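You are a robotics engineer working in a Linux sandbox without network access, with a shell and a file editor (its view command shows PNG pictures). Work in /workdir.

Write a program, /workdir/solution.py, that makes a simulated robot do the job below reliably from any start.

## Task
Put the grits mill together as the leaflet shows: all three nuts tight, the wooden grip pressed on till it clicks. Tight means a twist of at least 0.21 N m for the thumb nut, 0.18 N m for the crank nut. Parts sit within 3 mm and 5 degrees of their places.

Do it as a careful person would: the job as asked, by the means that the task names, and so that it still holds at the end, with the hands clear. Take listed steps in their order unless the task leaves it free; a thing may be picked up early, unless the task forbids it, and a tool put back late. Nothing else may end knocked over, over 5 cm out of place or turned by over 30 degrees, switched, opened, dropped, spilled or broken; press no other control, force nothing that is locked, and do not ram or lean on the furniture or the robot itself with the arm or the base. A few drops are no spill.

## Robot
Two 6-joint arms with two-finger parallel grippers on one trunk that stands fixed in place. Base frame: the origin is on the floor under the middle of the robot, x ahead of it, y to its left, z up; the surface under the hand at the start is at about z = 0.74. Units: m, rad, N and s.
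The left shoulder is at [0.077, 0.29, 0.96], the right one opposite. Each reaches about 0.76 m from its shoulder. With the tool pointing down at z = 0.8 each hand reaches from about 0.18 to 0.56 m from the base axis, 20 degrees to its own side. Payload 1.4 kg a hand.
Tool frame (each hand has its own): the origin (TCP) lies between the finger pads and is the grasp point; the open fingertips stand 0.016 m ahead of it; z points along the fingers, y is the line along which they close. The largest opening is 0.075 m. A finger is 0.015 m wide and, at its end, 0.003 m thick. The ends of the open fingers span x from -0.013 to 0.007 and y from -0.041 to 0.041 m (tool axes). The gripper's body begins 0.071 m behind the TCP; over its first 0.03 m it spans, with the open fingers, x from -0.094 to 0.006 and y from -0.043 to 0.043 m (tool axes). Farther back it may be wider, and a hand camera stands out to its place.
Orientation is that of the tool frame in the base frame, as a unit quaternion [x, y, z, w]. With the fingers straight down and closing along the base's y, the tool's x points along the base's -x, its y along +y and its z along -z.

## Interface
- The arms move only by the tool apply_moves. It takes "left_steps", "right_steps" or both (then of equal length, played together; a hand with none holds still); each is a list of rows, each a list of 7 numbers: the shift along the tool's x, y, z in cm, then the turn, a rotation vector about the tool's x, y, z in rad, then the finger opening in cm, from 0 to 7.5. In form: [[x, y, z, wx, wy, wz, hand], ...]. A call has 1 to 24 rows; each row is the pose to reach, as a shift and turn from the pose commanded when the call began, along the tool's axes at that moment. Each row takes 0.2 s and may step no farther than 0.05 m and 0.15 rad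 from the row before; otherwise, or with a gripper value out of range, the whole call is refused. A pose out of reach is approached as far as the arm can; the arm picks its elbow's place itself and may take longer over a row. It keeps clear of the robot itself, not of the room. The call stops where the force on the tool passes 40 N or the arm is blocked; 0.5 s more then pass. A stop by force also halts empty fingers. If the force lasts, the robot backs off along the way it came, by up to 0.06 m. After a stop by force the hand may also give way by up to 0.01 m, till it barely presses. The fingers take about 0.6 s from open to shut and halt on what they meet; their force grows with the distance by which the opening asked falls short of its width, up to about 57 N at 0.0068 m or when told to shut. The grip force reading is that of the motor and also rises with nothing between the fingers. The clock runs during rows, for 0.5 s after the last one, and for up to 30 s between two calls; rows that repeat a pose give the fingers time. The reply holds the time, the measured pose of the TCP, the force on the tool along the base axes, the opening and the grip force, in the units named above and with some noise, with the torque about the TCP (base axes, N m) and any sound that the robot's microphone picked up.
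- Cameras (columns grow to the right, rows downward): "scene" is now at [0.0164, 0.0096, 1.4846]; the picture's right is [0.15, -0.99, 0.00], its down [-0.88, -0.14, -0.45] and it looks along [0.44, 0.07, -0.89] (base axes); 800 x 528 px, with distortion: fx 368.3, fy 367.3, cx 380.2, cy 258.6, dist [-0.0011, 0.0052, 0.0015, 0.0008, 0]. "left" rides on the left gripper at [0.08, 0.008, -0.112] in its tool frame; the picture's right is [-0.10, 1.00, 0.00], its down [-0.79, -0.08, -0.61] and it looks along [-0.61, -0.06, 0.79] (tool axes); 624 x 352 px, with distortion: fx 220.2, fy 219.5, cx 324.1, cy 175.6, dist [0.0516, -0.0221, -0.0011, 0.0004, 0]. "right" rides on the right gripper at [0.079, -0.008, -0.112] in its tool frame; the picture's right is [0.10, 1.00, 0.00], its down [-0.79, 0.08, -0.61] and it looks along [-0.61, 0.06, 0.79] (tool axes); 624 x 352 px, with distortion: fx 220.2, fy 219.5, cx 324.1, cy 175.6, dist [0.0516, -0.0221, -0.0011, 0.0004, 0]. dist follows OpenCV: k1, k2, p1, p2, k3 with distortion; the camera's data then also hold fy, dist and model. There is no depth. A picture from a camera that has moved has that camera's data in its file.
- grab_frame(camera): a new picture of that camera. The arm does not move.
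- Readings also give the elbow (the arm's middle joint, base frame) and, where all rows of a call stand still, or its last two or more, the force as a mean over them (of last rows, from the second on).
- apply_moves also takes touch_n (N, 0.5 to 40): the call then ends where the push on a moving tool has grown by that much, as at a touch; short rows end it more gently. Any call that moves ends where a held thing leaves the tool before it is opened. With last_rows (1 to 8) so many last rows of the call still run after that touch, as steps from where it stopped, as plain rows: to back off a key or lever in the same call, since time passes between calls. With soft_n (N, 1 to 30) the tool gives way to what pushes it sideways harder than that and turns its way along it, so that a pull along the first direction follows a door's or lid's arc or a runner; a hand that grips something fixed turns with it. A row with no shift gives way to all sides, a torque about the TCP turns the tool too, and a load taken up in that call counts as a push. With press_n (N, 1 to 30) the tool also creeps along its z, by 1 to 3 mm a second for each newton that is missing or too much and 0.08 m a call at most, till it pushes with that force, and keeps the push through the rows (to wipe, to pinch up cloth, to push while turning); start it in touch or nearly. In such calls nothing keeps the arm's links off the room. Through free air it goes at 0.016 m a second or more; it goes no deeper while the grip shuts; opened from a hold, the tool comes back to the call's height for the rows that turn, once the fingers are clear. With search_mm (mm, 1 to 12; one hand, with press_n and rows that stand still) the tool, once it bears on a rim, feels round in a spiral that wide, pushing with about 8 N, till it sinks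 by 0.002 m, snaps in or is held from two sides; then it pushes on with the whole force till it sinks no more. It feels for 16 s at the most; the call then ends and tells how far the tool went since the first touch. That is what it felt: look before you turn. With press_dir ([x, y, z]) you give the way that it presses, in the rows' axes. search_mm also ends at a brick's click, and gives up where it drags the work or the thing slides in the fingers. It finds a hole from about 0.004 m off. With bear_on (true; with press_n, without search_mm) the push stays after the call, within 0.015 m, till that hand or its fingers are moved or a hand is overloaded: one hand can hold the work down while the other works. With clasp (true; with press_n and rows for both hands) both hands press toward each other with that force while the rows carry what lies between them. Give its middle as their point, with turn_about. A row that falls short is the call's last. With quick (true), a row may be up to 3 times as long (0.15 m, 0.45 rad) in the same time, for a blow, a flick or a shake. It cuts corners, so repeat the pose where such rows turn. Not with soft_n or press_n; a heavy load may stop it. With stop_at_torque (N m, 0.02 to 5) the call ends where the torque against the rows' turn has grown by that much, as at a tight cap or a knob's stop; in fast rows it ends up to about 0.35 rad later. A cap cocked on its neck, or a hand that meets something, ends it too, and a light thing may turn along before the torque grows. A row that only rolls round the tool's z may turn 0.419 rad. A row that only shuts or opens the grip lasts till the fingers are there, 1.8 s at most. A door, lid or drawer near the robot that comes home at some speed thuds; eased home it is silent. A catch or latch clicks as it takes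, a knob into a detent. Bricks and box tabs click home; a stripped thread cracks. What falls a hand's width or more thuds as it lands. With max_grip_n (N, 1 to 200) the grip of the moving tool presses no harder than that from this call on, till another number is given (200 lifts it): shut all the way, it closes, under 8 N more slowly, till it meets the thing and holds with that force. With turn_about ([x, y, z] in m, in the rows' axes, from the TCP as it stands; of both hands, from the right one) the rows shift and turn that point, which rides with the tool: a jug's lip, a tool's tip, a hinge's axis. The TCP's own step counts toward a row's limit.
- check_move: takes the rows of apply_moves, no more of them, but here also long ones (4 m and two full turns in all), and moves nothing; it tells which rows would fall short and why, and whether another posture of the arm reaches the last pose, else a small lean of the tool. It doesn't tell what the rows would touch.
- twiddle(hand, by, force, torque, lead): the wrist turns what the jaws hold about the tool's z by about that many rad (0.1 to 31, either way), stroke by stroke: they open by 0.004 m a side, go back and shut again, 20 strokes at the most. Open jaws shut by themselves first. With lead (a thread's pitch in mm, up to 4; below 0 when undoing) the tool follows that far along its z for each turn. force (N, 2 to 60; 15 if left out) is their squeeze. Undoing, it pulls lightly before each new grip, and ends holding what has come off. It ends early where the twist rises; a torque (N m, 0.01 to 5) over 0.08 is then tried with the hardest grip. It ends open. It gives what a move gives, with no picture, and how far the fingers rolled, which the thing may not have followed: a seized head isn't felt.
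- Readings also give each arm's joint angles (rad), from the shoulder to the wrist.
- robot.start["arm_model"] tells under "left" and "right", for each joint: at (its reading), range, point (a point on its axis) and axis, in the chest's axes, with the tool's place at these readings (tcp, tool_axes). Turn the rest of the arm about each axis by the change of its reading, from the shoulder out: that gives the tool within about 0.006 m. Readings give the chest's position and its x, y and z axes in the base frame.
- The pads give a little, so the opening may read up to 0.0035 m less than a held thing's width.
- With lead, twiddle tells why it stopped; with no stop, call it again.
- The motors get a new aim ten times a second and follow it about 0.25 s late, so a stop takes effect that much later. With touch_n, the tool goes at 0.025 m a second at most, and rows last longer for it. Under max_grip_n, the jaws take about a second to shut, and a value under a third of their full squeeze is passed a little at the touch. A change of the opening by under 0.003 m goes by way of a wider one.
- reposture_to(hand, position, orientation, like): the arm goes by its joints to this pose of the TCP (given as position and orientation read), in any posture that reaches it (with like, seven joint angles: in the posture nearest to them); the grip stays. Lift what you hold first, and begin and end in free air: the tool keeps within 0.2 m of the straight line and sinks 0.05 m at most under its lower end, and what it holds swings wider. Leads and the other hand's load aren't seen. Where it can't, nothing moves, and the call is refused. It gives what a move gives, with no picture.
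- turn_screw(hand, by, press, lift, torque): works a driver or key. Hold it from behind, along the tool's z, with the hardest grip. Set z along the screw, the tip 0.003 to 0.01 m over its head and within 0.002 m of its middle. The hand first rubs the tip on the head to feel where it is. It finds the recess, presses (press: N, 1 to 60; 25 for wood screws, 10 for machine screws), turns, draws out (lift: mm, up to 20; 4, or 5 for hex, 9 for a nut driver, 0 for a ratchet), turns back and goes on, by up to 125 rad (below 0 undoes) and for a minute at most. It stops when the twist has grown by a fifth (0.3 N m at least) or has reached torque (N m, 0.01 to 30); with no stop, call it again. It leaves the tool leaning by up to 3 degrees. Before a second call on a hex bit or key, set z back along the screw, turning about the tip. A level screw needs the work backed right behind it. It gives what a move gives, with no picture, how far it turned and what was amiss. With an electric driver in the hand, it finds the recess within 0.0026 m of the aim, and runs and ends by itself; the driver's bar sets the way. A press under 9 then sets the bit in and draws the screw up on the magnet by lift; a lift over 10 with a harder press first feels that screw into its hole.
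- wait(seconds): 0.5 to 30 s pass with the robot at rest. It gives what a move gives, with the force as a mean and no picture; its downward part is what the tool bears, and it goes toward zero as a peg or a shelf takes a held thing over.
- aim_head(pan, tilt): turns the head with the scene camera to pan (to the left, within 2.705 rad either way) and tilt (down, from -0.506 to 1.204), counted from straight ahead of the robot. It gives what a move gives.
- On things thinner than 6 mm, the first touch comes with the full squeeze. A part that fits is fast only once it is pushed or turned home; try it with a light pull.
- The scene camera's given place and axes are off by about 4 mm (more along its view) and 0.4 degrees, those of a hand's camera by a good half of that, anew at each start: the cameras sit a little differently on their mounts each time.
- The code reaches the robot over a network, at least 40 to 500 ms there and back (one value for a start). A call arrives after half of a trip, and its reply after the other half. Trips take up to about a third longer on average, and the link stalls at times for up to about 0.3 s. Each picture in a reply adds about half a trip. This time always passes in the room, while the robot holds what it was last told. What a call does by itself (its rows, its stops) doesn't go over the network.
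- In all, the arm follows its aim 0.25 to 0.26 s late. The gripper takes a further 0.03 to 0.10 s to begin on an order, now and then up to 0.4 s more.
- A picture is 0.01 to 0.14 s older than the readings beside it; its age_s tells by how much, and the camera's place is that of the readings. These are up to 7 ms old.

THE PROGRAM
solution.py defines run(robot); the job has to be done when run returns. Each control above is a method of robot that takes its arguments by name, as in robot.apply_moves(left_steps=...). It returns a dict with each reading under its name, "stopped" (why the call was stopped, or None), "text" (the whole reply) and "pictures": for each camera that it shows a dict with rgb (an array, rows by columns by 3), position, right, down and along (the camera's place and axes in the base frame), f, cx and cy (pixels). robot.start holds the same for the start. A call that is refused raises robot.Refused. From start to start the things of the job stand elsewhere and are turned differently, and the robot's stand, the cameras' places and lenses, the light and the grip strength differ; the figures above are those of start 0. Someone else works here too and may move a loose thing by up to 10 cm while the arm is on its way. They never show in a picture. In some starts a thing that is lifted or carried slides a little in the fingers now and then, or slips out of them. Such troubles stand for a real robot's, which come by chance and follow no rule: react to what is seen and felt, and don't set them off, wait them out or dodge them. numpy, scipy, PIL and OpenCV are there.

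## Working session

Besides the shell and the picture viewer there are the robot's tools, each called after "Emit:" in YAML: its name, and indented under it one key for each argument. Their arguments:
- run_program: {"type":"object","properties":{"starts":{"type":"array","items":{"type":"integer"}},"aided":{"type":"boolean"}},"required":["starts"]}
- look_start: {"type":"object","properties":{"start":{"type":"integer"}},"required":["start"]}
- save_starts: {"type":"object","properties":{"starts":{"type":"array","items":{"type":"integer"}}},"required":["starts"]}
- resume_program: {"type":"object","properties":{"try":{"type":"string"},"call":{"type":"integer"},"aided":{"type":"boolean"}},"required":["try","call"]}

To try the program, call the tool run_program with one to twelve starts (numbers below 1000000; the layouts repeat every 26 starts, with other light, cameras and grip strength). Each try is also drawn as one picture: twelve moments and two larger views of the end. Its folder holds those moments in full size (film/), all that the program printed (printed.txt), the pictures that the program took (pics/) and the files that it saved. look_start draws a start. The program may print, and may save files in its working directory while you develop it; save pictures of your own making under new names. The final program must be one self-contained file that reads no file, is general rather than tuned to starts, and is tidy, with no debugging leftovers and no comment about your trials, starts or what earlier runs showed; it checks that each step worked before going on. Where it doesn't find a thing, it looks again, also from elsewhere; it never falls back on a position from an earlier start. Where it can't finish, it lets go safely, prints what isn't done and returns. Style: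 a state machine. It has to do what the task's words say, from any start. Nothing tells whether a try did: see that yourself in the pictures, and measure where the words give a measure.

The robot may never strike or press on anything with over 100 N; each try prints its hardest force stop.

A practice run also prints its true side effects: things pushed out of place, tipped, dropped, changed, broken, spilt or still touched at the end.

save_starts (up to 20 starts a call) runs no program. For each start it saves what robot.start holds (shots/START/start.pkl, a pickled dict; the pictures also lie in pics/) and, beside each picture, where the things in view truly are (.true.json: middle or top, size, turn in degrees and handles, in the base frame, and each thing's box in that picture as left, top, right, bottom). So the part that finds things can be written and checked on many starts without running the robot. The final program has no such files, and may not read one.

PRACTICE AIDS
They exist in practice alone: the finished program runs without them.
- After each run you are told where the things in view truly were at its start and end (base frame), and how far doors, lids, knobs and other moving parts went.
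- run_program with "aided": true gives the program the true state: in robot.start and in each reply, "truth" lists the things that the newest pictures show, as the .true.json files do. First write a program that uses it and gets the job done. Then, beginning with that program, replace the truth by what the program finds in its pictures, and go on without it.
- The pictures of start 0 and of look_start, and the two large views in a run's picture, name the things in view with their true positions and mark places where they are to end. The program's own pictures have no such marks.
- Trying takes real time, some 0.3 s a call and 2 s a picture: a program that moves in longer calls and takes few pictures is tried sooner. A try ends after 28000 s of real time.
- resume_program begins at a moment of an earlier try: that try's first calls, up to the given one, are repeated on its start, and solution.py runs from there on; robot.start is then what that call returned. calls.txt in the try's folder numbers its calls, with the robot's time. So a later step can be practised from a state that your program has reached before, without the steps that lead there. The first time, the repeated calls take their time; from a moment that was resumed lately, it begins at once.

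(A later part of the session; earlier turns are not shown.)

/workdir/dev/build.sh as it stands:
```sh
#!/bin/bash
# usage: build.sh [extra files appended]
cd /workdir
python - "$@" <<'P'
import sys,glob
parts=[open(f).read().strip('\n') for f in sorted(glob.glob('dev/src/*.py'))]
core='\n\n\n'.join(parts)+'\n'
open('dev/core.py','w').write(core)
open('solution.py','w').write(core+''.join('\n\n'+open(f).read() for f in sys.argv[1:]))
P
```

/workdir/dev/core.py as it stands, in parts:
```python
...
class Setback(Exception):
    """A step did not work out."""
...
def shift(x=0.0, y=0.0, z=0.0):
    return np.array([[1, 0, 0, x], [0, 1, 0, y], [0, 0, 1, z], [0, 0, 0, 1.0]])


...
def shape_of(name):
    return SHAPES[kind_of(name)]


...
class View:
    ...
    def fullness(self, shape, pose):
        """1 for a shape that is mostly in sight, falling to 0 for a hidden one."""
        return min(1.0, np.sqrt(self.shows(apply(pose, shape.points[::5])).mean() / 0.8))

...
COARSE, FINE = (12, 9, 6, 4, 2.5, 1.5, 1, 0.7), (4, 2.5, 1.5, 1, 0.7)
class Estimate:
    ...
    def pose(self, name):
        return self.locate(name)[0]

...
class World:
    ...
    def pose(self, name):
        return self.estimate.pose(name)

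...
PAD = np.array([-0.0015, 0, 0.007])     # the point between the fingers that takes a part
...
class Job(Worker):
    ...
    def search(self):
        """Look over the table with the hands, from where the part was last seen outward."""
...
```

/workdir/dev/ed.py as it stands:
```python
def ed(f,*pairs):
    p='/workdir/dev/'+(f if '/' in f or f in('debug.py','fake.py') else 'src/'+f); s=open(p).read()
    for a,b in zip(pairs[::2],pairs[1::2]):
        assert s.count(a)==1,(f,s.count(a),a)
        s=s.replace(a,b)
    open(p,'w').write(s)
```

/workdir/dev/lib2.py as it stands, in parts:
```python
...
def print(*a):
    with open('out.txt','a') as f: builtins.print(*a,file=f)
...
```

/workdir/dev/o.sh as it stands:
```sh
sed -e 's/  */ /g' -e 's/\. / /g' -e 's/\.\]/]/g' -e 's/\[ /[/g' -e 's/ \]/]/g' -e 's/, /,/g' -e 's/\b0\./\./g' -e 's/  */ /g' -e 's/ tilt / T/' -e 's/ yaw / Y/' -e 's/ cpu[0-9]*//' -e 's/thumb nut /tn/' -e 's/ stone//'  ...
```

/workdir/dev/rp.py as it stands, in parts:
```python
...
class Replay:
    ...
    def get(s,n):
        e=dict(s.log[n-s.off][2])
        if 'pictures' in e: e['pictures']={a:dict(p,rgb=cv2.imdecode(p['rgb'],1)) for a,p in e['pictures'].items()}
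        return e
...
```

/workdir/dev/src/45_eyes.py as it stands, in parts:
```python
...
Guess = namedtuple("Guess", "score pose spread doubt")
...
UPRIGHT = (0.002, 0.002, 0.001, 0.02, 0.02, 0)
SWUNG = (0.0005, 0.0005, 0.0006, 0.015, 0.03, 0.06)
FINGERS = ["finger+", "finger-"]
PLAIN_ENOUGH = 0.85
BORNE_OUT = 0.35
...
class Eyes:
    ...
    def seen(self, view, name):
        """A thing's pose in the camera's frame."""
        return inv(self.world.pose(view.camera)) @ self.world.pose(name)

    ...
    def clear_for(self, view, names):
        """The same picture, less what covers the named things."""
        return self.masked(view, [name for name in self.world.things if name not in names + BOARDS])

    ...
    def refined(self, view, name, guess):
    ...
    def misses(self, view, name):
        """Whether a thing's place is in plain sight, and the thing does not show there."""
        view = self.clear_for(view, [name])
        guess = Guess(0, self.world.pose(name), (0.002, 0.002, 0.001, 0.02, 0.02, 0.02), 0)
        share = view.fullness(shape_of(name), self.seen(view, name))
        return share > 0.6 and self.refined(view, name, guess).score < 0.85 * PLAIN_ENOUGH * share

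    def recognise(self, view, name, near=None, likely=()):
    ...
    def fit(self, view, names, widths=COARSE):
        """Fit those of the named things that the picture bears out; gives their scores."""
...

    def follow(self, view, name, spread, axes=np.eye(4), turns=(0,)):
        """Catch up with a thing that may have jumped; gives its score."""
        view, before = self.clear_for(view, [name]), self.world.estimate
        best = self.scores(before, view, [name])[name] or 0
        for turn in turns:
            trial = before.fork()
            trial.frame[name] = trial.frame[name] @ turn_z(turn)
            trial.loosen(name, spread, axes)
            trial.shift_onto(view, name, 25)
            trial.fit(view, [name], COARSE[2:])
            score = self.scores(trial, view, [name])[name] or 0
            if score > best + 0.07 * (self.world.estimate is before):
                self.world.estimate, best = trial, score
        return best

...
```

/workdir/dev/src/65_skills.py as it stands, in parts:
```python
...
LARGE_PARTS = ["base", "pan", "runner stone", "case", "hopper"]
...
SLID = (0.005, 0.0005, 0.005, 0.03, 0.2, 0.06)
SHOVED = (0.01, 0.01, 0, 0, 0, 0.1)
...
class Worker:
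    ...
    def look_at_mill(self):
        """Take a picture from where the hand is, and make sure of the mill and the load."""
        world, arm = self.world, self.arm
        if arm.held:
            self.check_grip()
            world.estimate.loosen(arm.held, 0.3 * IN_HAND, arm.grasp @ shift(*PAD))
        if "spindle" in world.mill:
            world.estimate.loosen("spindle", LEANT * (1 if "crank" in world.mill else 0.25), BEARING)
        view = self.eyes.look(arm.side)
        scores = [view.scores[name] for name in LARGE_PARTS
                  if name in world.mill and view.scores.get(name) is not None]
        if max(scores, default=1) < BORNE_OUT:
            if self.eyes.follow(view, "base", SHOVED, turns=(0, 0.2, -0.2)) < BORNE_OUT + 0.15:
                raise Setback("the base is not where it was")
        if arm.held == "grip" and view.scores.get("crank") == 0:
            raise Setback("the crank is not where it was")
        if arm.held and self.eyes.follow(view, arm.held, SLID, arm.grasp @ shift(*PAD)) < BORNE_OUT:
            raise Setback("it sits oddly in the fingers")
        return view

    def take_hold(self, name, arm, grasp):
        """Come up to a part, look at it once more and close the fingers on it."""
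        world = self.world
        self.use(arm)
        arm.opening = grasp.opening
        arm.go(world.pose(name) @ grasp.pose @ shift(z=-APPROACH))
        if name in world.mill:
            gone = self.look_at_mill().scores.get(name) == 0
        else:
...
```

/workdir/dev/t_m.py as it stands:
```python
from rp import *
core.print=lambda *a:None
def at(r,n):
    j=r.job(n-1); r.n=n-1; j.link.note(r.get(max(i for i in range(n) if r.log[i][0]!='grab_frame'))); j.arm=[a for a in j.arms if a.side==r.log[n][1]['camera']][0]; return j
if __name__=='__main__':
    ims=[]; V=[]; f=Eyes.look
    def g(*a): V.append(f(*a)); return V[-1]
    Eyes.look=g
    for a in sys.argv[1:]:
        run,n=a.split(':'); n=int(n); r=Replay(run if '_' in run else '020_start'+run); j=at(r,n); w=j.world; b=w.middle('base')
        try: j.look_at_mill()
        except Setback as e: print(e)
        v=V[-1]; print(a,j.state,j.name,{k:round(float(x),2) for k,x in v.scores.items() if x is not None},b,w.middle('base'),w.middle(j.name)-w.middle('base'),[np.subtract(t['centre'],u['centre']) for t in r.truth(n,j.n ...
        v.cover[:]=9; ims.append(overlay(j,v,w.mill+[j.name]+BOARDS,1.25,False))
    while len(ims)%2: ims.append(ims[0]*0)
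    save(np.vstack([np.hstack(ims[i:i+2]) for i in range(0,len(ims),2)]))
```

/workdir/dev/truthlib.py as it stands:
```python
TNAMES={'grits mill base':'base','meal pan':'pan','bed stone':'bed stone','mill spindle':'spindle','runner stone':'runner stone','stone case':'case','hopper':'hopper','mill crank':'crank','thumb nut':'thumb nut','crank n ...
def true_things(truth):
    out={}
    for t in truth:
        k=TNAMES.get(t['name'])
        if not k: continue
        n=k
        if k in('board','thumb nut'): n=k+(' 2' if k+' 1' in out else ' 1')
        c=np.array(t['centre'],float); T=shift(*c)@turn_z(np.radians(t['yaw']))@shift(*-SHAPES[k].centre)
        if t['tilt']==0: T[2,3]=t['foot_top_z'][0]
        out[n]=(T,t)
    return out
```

```bash
cd /workdir/dev; ./o.sh 020_start148 150 | grep -A6 'CHECK bed' | head -24; echo; ./o.sh 020_start151 130 | sed -n '/INSERT bed/,/CHECK bed/p' | grep -v 'look\|mill' | head -48
```

```text
#195 t397 CHECK bed
 look 196 l bee66 bae28 est[-3.6 .4 35.6] true[0 -0 34] T1/0 Y-45/100
 look 198 l bae42 bee77 est[-3.2 .4 36.3] true[0 -0 34] T0/0 Y-45/100
 look 200 l bae45 bee70 est[-1.7 .2 37.9] true[0 -0 34] T0/0 Y-45/100
>>> bed: it does not sit in its place
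#200 t404 RECOVER bed
 released est[-1.7 .2 37.9] true[0 -0 34] T0/0 Y-45/100
--
#263 t522 CHECK bed
 look 264 r bae60 pan45 bee72 est[-.2 .4 35] true[0 -0 34] T0/0 Y45/97
#264 t522 CHOOSE bed
#267 t530 FIND spindle
 look 271 l bae39 pan37 e[3 1 1] T1/0 Y-96/-96
#271 t538 PICK spindle
 plan left .0 True [38.2 6.3 75.9]

#116 t266 INSERT bed
 lower .05 est[.8 -1.4 50.9] true[0 -2 51] T0/0 Y-47/-151
 land .045 [0 0] est[-.2 -.9 44.9] true[0 -1 45] T0/1 Y-47/-151
 passed False est[.1 .9 45.4] true[-1 -1 45] T2/1 Y-48/-152
 land .045 [0 0] est[.2 -.1 44.9] true[-1 -2 45] T1/1 Y-56/-160
 passed False est[1.4 0 45] true[-2 -2 45] T1/1 Y-56/-161
 land .045 [0 0] est[-.2 1.3 42.5] true[-0 0 43] T1/1 Y-64/-169
 passed False est[.4 3.7 41.8] true[-1 -0 43] T1/1 Y-64/-171
 land .045 [0 0] est[2.5 -1 43.8] true[2.1 -3 45] T1/0 Y-73/-179
 passed False est[1.9 .7 44.4] true[.1 -3 45] T2/2 Y-73/-180
 land .045 [0 0] est[.9 -.9 43.8] true[-.9 -4 45] T1/0 Y-82/172
 passed False est[.7 -.5 44.2] true[-.9 -3 45] T1/1 Y-82/171
 land .045 [0 0] est[-.3 -.2 43.7] true[0 -2 45] T0/0 Y-91/163
 passed False est[.3 1.5 43.6] true[-2 -2 45] T1/1 Y-92/162
 land .045 [0 0] est[-1 -.4 43.8] true[-2 -2 45] T1/1 Y-100/154
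 passed False est[-.9 .8 43.8] true[-2.9 -3.1 45] T1/1 Y-100/153
 land .045 [0 0] est[-.5 .5 43.6] true[-1.9 -3 45] T1/1 Y-108/145
 passed False est[-.1 1.2 44.1] true[-1.9 -3 45] T1/1 Y-108/145
 land .045 [1.5 0] est[1.5 -.7 44.8] true[1 -1 45] T0/1 Y-101/154
 passed False est[1.6 .3 44.8] true[1 0 45] T1/1 Y-101/153
 land .045 [.8 1.3] est[.7 .6 43.7] true[0 0 44] T1/1 Y-93/162
 passed False est[-.2 1.2 43.2] true[-1 -0 44] T2/1 Y-93/161
 land .045 [-.7 1.3] est[-.8 -.3 42.5] true[-0 0 43] T1/1 Y-85/169
 passed False est[-.5 .9 43.1] true[-1 -0 43] T1/1 Y-85/169
 land .045 [-1.5 0] est[1 -2.1 44.8] true[1.1 -3 45] T0/0 Y-77/177
 passed False est[-.4 1 41.7] true[-1 -0 41] T1/1 Y-77/177
 land .045 [-.8 -1.3] est[-.1 -.6 42.8] true[-0 -0 43] T1/1 Y-68/-174
 passed False est[-.4 .3 42.3] true[-0 1 42] T1/1 Y-70/-177
 land .045 [.8 -1.3] est[-.6 .1 43.3] true[0 0 43] T1/1 Y-62/-168
 passed False est[0 1 43.6] true[-1 1 43] T2/1 Y-62/-169
 land .045 [3 0] est[2.7 -.3 45.4] true[3 -.9 45] T1/1 Y-54/-160
 passed False est[2.1 .7 45] true[2 -1 46] T2/2 Y-54/-160
 land .045 [2.1 2.1] est[2.8 2.9 45.4] true[2 1 45] T1/1 Y-62/-169
 passed False est[1.8 2.6 43.3] true[-0 0 43] T1/0 Y-63/-170
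 land .045 [0 3] est[.3 2.3 39.9] true[0 -0 41] T1/1 Y-71/-178
 passed True est[.8 .6 34.5] true[0 -0 34] T0/1 Y-71/-178
 lower .032 est[.8 .7 34.1] true[0 -0 34] T0/1 Y-71/-178
#247 t502 LET_GO bed
 released est[0 0 34.1] true[0 -0 34] T0/0 Y-71/-178
#250 t507 CHECK bed
```

```bash
cd /workdir/dev; sed -n '/^SHAPES/,/^def kind_of/p' src/20_shapes.py | head -70; cat rp.py
```

```text
SHAPES = {
    "board": Shape("white", [plate(-125, 125, 150, 12, 0, 10)]),
    "socket": Shape("white", [lathe([(7, 0), (13.6, 0), (13.6, 30), (7, 30)])]),
    "base": Shape(
        "red",
        [plate(-100, 100, 72, 22, 5, 13), lathe([(0, 13), (39.7, 13), (39.7, 33), (0, 33)], 48)]
        + [lathe([(0, 13), (8.5, 13), (8.5, 82.3), (0, 82.3)], x=x) for x in (-78, 78)],
        [[hexagon(25, 33), hexagon(25, 44.6), circle(6, 44.6), circle(6, 33)],
         lathe([(0, 0), (5, 0), (5, 5), (0, 5)], 6)]
        + [lathe([(0, 82.3), (3.8, 82.3), (3.8, 96), (2.8, 97), (0, 97)], 16, x)
           for x in (-78, 78)]),
    "pan": Shape("grey", [lathe([(41, 0), (63.6, 0), (66.1, 22), (63.7, 22), (61.2, 2.5),
                                 (43.4, 2.5), (43.4, 18), (41, 18)], 48)]),
    "bed stone": Shape("grey", [lathe([(19, 0), (45, 0), (45, 19.7), (19, 19.7)], 48)],
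                       [lathe([(7.2, 10), (19, 10), (19, 19.7), (12, 19.7), (12, 34), (7.2, 34)])]),
    "spindle": Shape("steel", [lathe([(0, 0), (4.5, 0), (6, 2), (6, 48), (7.7, 48), (7.7, 68.6),
                                      (6, 69.6), (6, 126), (5.4, 126), (5.4, 136), (3.9, 136),
                                      (3.9, 142), (2.9, 143), (0, 143)], 16)]),
    "runner stone": Shape("sand", [lathe([(21, 0), (45, 0), (45, 21.3), (21, 21.3)], 48)],
                          [lathe([(7.6, 14), (14, 14), (14, 38), (7.6, 38)])]),
    "case": Shape(
        "cream",
        [lathe([(48, 0), (51, 0), (51, 45.3), (26.4, 45.7), (26.4, 58), (22.6, 58), (22.6, 42.7),
                (48, 42.3)], 48),
         plate(49, 91, 12, 0.2, 42.8, 48, 78, 4.4), plate(-91, -49, 12, 0.2, 42.8, 48, -78, 4.4)]),
    "thumb nut": Shape("brass", [lathe([(4.1, 0), (7.3, 0), (7.3, 5.3), (13.8, 5.3), (13.8, 15),
                                        (4.1, 15)])]),
    "hopper": Shape("copper", [lathe([(19.2, 0), (21.4, 0), (21.4, 12.2), (26.8, 12.2),
                                      (26.8, 15.2), (21.4, 15.2), (21.4, 16), (43, 41.7), (43, 54),
                                      (40.4, 54), (40.4, 42.7), (19.2, 17)], 36)]),
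    "crank": Shape("black", [lathe([(5.4, 0), (12, 0), (12, 9.7), (5.4, 9.7)]),
                             plate(10, 84, 6, 0.01, 0.7, 9.1, 40),
                             lathe([(0, 0), (9, 0), (9, 9.7), (3.8, 9.7), (3.8, 27), (2.8, 28),
                                    (0, 28)], x=84)]),
    "crank nut": Shape("black", [lathe([(0, 10), (5.2, 10), (5.2, 0), (12.5, 0), (12.5, 12.8),
                                        (10.2, 16), (0, 16)])], smooth=True),
    "grip": Shape("walnut", [lathe([(0, 20), (4.2, 20), (4.2, 0), (10.6, 0), (10.6, 18.6),
                                    (13, 29.4), (13, 32), (9.3, 41), (0, 41)])], smooth=True),
    "finger+": finger(1),
    "finger-": finger(-1),
    "stand": Shape("black", [np.add(plate(0, 161, 23, 0.01, 797, 859, 80), (0, y, 0))
                             for y in range(-437, 460, 46)]),
    "palm": Shape("black", [plate(-94, 7, 62, 1, -135, -66)]),
}

# The range of log(R/G), log(B/G) and log(G) of each colour, beside the boards' white.
COLOURS = {
    "white": [(-0.03, 0.03), (-0.04, 0.03), (-0.5, 0.3)],
    "wood": [(0.08, 0.28), (-0.38, -0.19), (-1.2, 0.3)],
    "red": [(0.42, 1.1), (-0.17, 0.05), (-1.9, -0.5)],
    "copper": [(0.37, 0.8), (-0.52, -0.22), (-1.9, -0.3)],
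    "brass": [(0.08, 0.42), (-1.2, -0.47), (-1.6, 0.1)],
    "walnut": [(0.2, 0.42), (-0.28, -0.1), (-1.8, -0.85)],
    "sand": [(0.1, 0.17), (-0.19, -0.1), (-1.0, -0.1)],
    "cream": [(0.0, 0.07), (-0.17, -0.075), (-0.8, 0.1)],
    "grey": [(-0.02, 0.06), (-0.08, 0.04), (-1.2, -0.42)],
    "steel": [(-0.02, 0.08), (-0.1, 0.04), (-0.9, -0.3)],
    "black": [(-0.05, 0.1), (-0.1, 0.1), (-2.5, -0.85)],
}


def kind_of(name):
"""Replay a logged run offline from a checkpoint, with the current code."""
import sys,pickle,gzip,io; sys.path[:0]=['/workdir/dev']
from core import *
import core
exec(open('/workdir/dev/truthlib.py').read())
np.set_printoptions(suppress=True,linewidth=200,precision=3)
class Halt(Exception): pass
Grasp.__new__.__defaults__=(0,); Arm.mishaps=[]
class Replay:
    class Refused(Exception): pass
    def __init__(s,run):
        s.log=pickle.load(open(f'/workdir/runs/{run}/log.pkl','rb')); s.cks=pickle.load(open(f'/workdir/runs/{run}/cks.pkl','rb')); s.off=min(s.cks); s.halt=1e9
    def get(s,n):
        e=dict(s.log[n-s.off][2])
        if 'pictures' in e: e['pictures']={a:dict(p,rgb=cv2.imdecode(p['rgb'],1)) for a,p in e['pictures'].items()}
        return e
    def truth(s,n,name): return [t for t in s.log[n-s.off][2].get('truth') or [] if TNAMES.get(t['name'])==kind_of(name)]
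    def grab_frame(s,camera):
        if s.n>=s.halt: raise Halt
        s.n+=1
        while s.log[s.n-s.off][0]!='grab_frame': s.link.note(s.get(s.n)); s.n+=1
        return s.get(s.n)
    def __getattr__(s,c):
        def f(**k):
            if s.n>=s.halt: raise Halt
            if s.log[s.n+1-s.off][0]=='grab_frame': return dict(s.link.reading,stopped=None)
            s.n+=1; return s.get(s.n)
        return f
    def job(s,n):
        k=max(c for c in s.cks if c<=n)
        class U(pickle.Unpickler):
            def persistent_load(u,key): return s if key=='ROBOT' else eval(key,vars(core))
        s.n,j=U(io.BytesIO(gzip.decompress(s.cks[k]))).load(); s.link=j.link; return j
    def upto(s,n):
        """job just before processing picture n -> (job, view)"""
        j=s.job(n-1); f=Eyes.take_picture; box=[]
        def g(e,c):
            v=f(e,c)
            if s.n>=n: box.append(v); raise Halt
            return v
        Eyes.take_picture=g
        try:
            while 1: j.step()
        except Halt: pass
        finally: Eyes.take_picture=f
        return j,box[0]
def overlay(job,view,names,scale=1,cover=True):
    im=cv2.resize(view.image.clip(0,255).astype(np.uint8),None,fx=scale,fy=scale,interpolation=cv2.INTER_CUBIC)
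    if cover: m=cv2.resize(view.cover,im.shape[1::-1],interpolation=0)<9; im[m]=im[m]*[.7,.7,1]
    for o in job.world.estimate.outlines(view,names) if names else []:
        for p in o.pixels: cv2.circle(im,tuple(int(round(x)) for x in (p+.5)*scale-.5),0,(0,255,0),-1)
    return im
def save(im,f='/workdir/v/a.png'): cv2.imwrite(f,im[...,::-1])
def why(j,v,name,near=None,top=3):
    G=[]; f=Eyes.refined
    def g(e,view,n,guess):
        r=f(e,view,n,guess); G.append(r); return r
    Eyes.refined=g
    try: ok=j.recognise(v,name,near)
    finally: Eyes.refined=f
    seen=[]
    for x in sorted(G,key=lambda x:-x.score):
        d=f"{(apply(x.pose,shape_of(name).centre)*100).round().astype(int)}T{round(np.degrees(tilt_of(x.pose))/10)*10}"
        if d not in [s[0] for s in seen]: seen.append((d,x.score))
    print(name,ok,' '.join(f'{d}:{s:.2f}' for d,s in seen[:top]))
def crop(j,v,point,half,scale,names=()):
    p=v.project(apply(inv(j.world.pose(v.camera)),point)); im=overlay(j,v,list(names),scale)
    return cv2.getRectSubPix(im,(2*half*scale,)*2,tuple(map(float,p*scale)))
def placed(j,v):
    names=[n for n in j.world.things if n in [*BOARDS,*j.world.mill]]+FINGERS
    v.scores=j.eyes.fit(v,names,COARSE[2:]); return j.eyes.masked(v,FINGERS)
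def scenes(r): return [i+r.off for i,(c,k,e) in enumerate(r.log) if c=='grab_frame' and k['camera']=='scene']
```

```bash
cd /workdir/dev; grep -n -A12 'def fullness\|def support\|def shift_onto\|def loosen' src/30_view.py | cut -c1-130; ./o.sh 020_start139 150 | sed -n '/INSERT case/,/CHECK case/p' | grep -v '^ mill' | head -40
```

```text
57:    def fullness(self, shape, pose):
58-        """1 for a shape that is mostly in sight, falling to 0 for a hidden one."""
59-        return min(1.0, np.sqrt(self.shows(apply(pose, shape.points[::5])).mean() / 0.8))
60-
61-    def hide_behind(self, items):
62-        quads = np.vstack([apply(pose, shape.quads[facing(shape, pose)]) for shape, pose in items])
63-        quads = quads[quads[..., 2].min(1) > 0.01]
64-        depth = quads[..., 2].min(1)
65-        order = np.argsort(-depth)
66-        layer = paint(np.full_like(self.cover, 9), self.project(quads[order]), depth[order] + 0.002)
67-        self.cover = np.minimum(self.cover, cv2.erode(layer, np.ones((5, 5))))
68-
69-    def hide_balls(self, centres, radii):
--
155:    def support(self, outline):
156-        """How much of an outline the picture bears out, and how much there is of it."""
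157-        if len(outline.points) == 0:
158-            return 0.0, 0.0
159-        offsets, strength = self.edges_near(outline, 2)
160-        return (strength * np.exp(-offsets ** 2)).max(1) @ outline.weights, outline.weights.sum()
161-
162-    def colour_match(self, shape, pose, reach):
163-        """The shape's colour inside its outline less that outside, for each shift up to reach."""
164-        front = facing(shape, pose)
165-        pixels = np.clip(self.project(apply(pose, shape.quads[front])), -50, self.size + 50)
166-        low = pixels.min((0, 1)).astype(int) - 6
167-        size = pixels.max((0, 1)).astype(int) + 7 - low
--
225:    def loosen(self, name, spread, axes=np.eye(4)):
226-        """Add doubt along and about axes, which are given in the node's frame."""
227-        scaled = adjoint(axes) * spread
228-        self.covariance[self.slot[name], self.slot[name]] += scaled @ scaled.T
229-
230-    def locate(self, name):
231-        """A node's pose, and the twist that each unknown gives it."""
232-        if name is None:
233-            return np.eye(4), np.zeros((6, len(self.covariance)))
234-        pose, rates = self.locate(self.parent[name])
235-        if name in self.joints:
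236-            tool, twists = forward(name, self.joints[name] + self.joint_errors[name])
237-            rates[:, self.slot[name]] = adjoint(pose) @ twists
--
274:    def shift_onto(self, view, name, reach):
275-        """Make a first rough step toward the place in the picture that suits a thing best."""
276-        outline = self.outlines(view, [name])[0]
277-        if len(outline.points) > 8:
278-            pose = inv(self.pose(view.camera)) @ self.pose(name)
279-            offsets = outline.normals @ view.best_shift(shape_of(name), pose, reach)[0]
280-            slopes = self.slopes(view, name, outline)
281-            pull = self.covariance @ slopes.T * 2 / len(offsets)
282-            self.move(np.linalg.solve(np.eye(len(pull)) + pull @ slopes, pull @ offsets))
283-
284-    def raise_point(self, name, point, rise):
285-        """Take into account that a point of a thing lies higher than believed."""
286-        slope = np.array([0, 0, 1, point[1], -point[0], 0]) @ self.locate(name)[1]
#288 t630 INSERT case
 look 290 r cae25 rue10 spe3 bae24 pan4 bee4 est[1.1 5 178.7] true[.9 4.9 169] T0/8 Y-117/-113
>>> case: the base is not where it was
#290 t635 RECOVER case
#291 t638 INSERT case
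 look 293 r cae24 rue7 spe8 bae28 pan11 est[6.4 -19.8 177.7] true[-.9 1.8 168] T0/8 Y-117/-113
>>> case: the base is not where it was
#293 t640 RECOVER case
#294 t643 SET_DOWN case
 look 296 r cae62 bae5 e[1 -0 0] T7/7 Y-112/-112
 ! 297 stopped in row 5 (right hand): the held thing left the tool; the commanded pose is now the measured one
>>> case: the right arm stopped: stopped in row 5 (right hand): the held thing left the tool; the commanded pose is now the measured one
#297 t650 RECOVER case
 released e[17 18 2] T2/0 Y-115/-110
#300 t655 CHOOSE case
 rec 303 s case True e[2 1 0] T0/0 Y70/-110
#303 t662 FIND case
 look 307 r e[2 1 0] T0/0 Y70/-110
 rec 307 r case True e[2 1 0] T0/0 Y70/-110
#307 t672 PICK case
 plan right .36 True [38.6 7.7 78]
 look 309 r cae68 e[2 0 0] T0/0 Y70/-110
 hold case 51.8 57.3 [-4 2.5 .3 -1.2 -7.9 -2.2] e[1 0 0] T0/0 Y70/-110
#313 t688 INSERT case
 look 316 r cae67 bae14 est[.5 1.3 176.6] true[-1.5 20.6 176] T0/1 Y-122/-121
 lower .081 est[2.9 .6 84.2] true[-.6 18.8 85] T1/1 Y-121/-121
 look 323 r cae69 pan16 spe32 bae28 est[2.3 .7 84.7] true[-.6 18.8 85] T1/1 Y-121/-121
 land .076 [0 0] est[-1.7 -1.5 75.8] true[-4.6 17.9 77] T1/1 Y-121/-121
 passed False est[.1 -4 77.2] true[-2.8 16.5 76] T2/2 Y-122/-122
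 look 330 r cae70 pan21 bee29 spe19 bae30 est[4.9 -0 84.6] true[1.6 18.8 84] T1/1 Y-121/-121
 land .076 [1.5 0] est[3.2 -.4 75.6] true[.8 18.3 76] T0/0 Y-121/-121
 passed False est[3.1 -2.6 78.1] true[-.1 17.9 77] T2/2 Y-121/-121
 look 338 r cae67 pan19 bee32 spe28 bae23 est[2.9 -0 83.3] true[-.1 17.9 83] T0/0 Y-121/-121
 land .076 [.8 1.3] est[2.5 -.5 75.1] true[.8 18.3 76] T0/0 Y-121/-121
 passed False est[2.2 -2.7 77.4] true[-1 17.4 77] T2/2 Y-121/-121
 look 345 r spe36 cae69 pan18 bee31 bae23 est[.8 .2 82.2] true[-2.4 17.9 82] T1/1 Y-121/-121
 land .076 [-.7 1.3] est[-.3 -2.2 75.7] true[-3.7 18.3 76] T1/0 Y-121/-121
 passed False est[.2 -3.5 77.8] true[-3.3 17.4 76] T2/1 Y-122/-122
 look 352 r spe42 cae70 pan23 bee34 bae22 est[3.5 1.3 84.8] true[.3 19.2 84] T1/1 Y-121/-121
 land .076 [-1.5 0] est[-.5 1.1 76.2] true[-3.7 18.3 77] T1/1 Y-121/-121
```

```bash
cd /workdir/runs; for r in 020_start*; do python3 - $r <<'P'
import sys,re,collections
st='';c=collections.Counter();n=0
for l in open(sys.argv[1]+'/out.txt'):
    if l[0]=='#': st=' '.join(l.split()[3:])
    m=re.search(r'look .*bae(\d+)',l)
    if m:
        n+=1
        if int(m[1])<35: c[st]+=1
print(sys.argv[1][9:],n,dict(c))
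P
done 2>&1 | cut -c1-330
```

```text
136 83 {}
137 104 {'SET_DOWN crank nut': 1, 'FIND crank nut': 3, 'INSERT crank nut': 5}
138 97 {}
139 114 {'INSERT case': 14, 'SET_DOWN case': 1}
140 43 {}
141 96 {}
143 89 {}
146 125 {}
148 120 {'INSERT bed stone': 6, 'CHECK bed stone': 1, 'PICK bed stone': 1, 'FIND runner stone': 1}
149 98 {}
151 97 {}
153 166 {'INSERT crank nut': 1}
```

```bash
cd /workdir/dev; cp -r src src020; cat > e1.py <<'P'
from ed import ed
ed('45_eyes.py',
'''    def follow(self, view, name, spread, axes=np.eye(4), turns=(0,)):
        """Catch up with a thing that may have jumped; gives its score."""
''','''    def follow(self, view, name, spread, axes=np.eye(4), turns=(0,), least=BORNE_OUT):
        """Catch up with a thing that may have jumped; gives its score."""
''',
'''            if score > best + 0.07 * (self.world.estimate is before):
''','''            if score > max(least, best + 0.07 * (self.world.estimate is before)):
''',
'''        view = self.clear_for(view, [name])
        guess = Guess(0, self.world.pose(name), (0.002, 0.002, 0.001, 0.02, 0.02, 0.02), 0)
        share = view.fullness(shape_of(name), self.seen(view, name))
        return share > 0.6 and self.refined(view, name, guess).score < 0.85 * PLAIN_ENOUGH * share
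''','''        view, pose = self.clear_for(view, [name]), self.world.pose(name)
        share = view.fullness(shape_of(name), self.seen(view, name))
        if share <= 0.6:
            return False
        found = self.refined(view, name, Guess(0, pose, UNMOVED, 0))
        return found.score < 0.85 * PLAIN_ENOUGH * share or norm((found.pose - pose)[:3, 3]) > 0.008
''',
'''SWUNG = (''','''UNMOVED = (0.002, 0.002, 0.001, 0.02, 0.02, 0.02)
SWUNG = (''')
ed('65_skills.py',
'''        scores = [view.scores[name] for name in LARGE_PARTS
                  if name in world.mill and view.scores.get(name) is not None]
        if max(scores, default=1) < BORNE_OUT:
            if self.eyes.follow(view, "base", SHOVED, turns=(0, 0.2, -0.2)) < BORNE_OUT + 0.15:
                raise Setback("the base is not where it was")
        if arm.held == "grip" and view.scores.get("crank") == 0:
            raise Setback("the crank is not where it was")
        if arm.held and self.eyes.follow(view, arm.held, SLID, arm.grasp @ shift(*PAD)) < BORNE_OUT:
            raise Setback("it sits oddly in the fingers")
        return view
''','''        if arm.held and self.eyes.follow(view, arm.held, SLID, arm.grasp @ shift(*PAD)) < BORNE_OUT:
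            raise Setback("it sits oddly in the fingers")
        if view.scores.get("base") is not None and view.scores["base"] < BORNE_OUT:
            self.eyes.follow(view, "base", SHOVED, turns=(0, 0.2, -0.2), least=BORNE_OUT + 0.12)
            large = [name for name in LARGE_PARTS if name in world.mill]
            scores = self.eyes.fit(view, large, COARSE[2:]).values()
            if max((score for score in scores if score is not None), default=1) < BORNE_OUT:
                raise Setback("the base is not where it was")
        if arm.held == "grip" and view.scores.get("crank") == 0:
            raise Setback("the crank is not where it was")
        return view
''')
P
python e1.py; ./build.sh; sed -i 's/b,w.middle(.base.),w.middle(j.name)/(w.middle("base")-b)*1000,w.middle(j.name)/' t_m.py; grep -h -E 'bae([0-2][0-9]?|3[0-4]) ' ../runs/020_start148/out.txt ../runs/020_start137/out.txt| awk '{printf "%s ",$2}'; python t_m.py 139:290 139:316 2>&1 | cut -c1-330
```

```text
139 147 171 177 185 196 214 225 313 864 875 891 908 920 937 139:290 State.INSERT case {'board 2': 0.47, 'finger+': 0.86, 'finger-': 0.85, 'case': 0.25, 'runner stone': 0.09, 'spindle': 0.03, 'base': 0.23, 'pan': 0.04, 'bed stone': 0.03} [0.411 0.938 0.003] [-0.006  0.002  0.149] [array([-0.004,  0.003,  0.149])]
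139:316 State.INSERT case {'board 1': 0.84, 'board 2': 0.8, 'runner stone': 0.49, 'case': 0.67, 'finger+': 0.86, 'finger-': 0.85, 'base': 0.13} [18.557 -6.021 -0.044] [-0.018  0.007  0.157] [array([-0.019,  0.008,  0.156])]
```

```bash
cd /workdir/dev; python t_m.py 148:139 148:171 137:875 137:908 2>&1 | sed -e "s/'//g" -e 's/array//' | cut -c1-300; ./o.sh 020_start148 150 | sed -n '/PICK bed/,/CHECK bed/p' | grep 'look\|#' | head -7
```

```text
148:139 State.INSERT bed stone {board 1: 0.57, board 2: 0.62, base: 0.52, pan: 0.72, bed stone: 0.62, finger+: 0.71, finger-: 0.75} [ 0.434 -0.426  0.077] [-0.003  0.002  0.019] [([-0.003,  0.002,  0.018])]
148:171 State.INSERT bed stone {board 1: 0.5, board 2: 0.63, base: 0.55, pan: 0.73, bed stone: 0.59, finger+: 0.67, finger-: 0.76} [ 0.065 -0.166  0.029] [-0.002  0.002  0.017] [([-0.002,  0.002,  0.016])]
the base is not where it was
137:875 State.FIND crank nut {board 2: 0.76, finger+: 0.8, finger-: 0.73, board 1: 0.32, base: 0.14, case: 0.18, hopper: 0.22, pan: 0.13, bed stone: 0.13, thumb nut 2: 0.33, runner stone: 0.17, spindle: 0.15, crank: 0.0} [-0.03   0.004  0.003] [ 0.085  0.264 -0.026] [([ 0.037,  0.148, -0.035])]
the base is not where it was
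137:908 State.FIND crank nut {board 2: 0.58, finger+: 0.83, finger-: 0.85, base: 0.02} [ 0.003  0.021 -0.007] [ 0.073  0.24  -0.019] [([ 0.096,  0.256, -0.026])]
#97 t234 PICK bed
 look 99 l bae63 bee70 e[-2 1 -0] T0/0 Y-0/161
#103 t245 INSERT bed
 look 105 l bae54 bee69 est[-.1 .6 110.6] true[4.5 -.3 109] T0/0 Y-8/138
 look 110 l bae41 bee66 est[-.2 2.7 51.2] true[4.2 2.9 50] T1/0 Y-8/138
 look 118 l bae50 bee65 est[-.5 .1 50.7] true[3.5 -.7 50] T0/0 Y-17/128
 look 125 l bae43 bee65 est[.1 .5 49.9] true[4.1 .6 49] T1/0 Y-26/120
```

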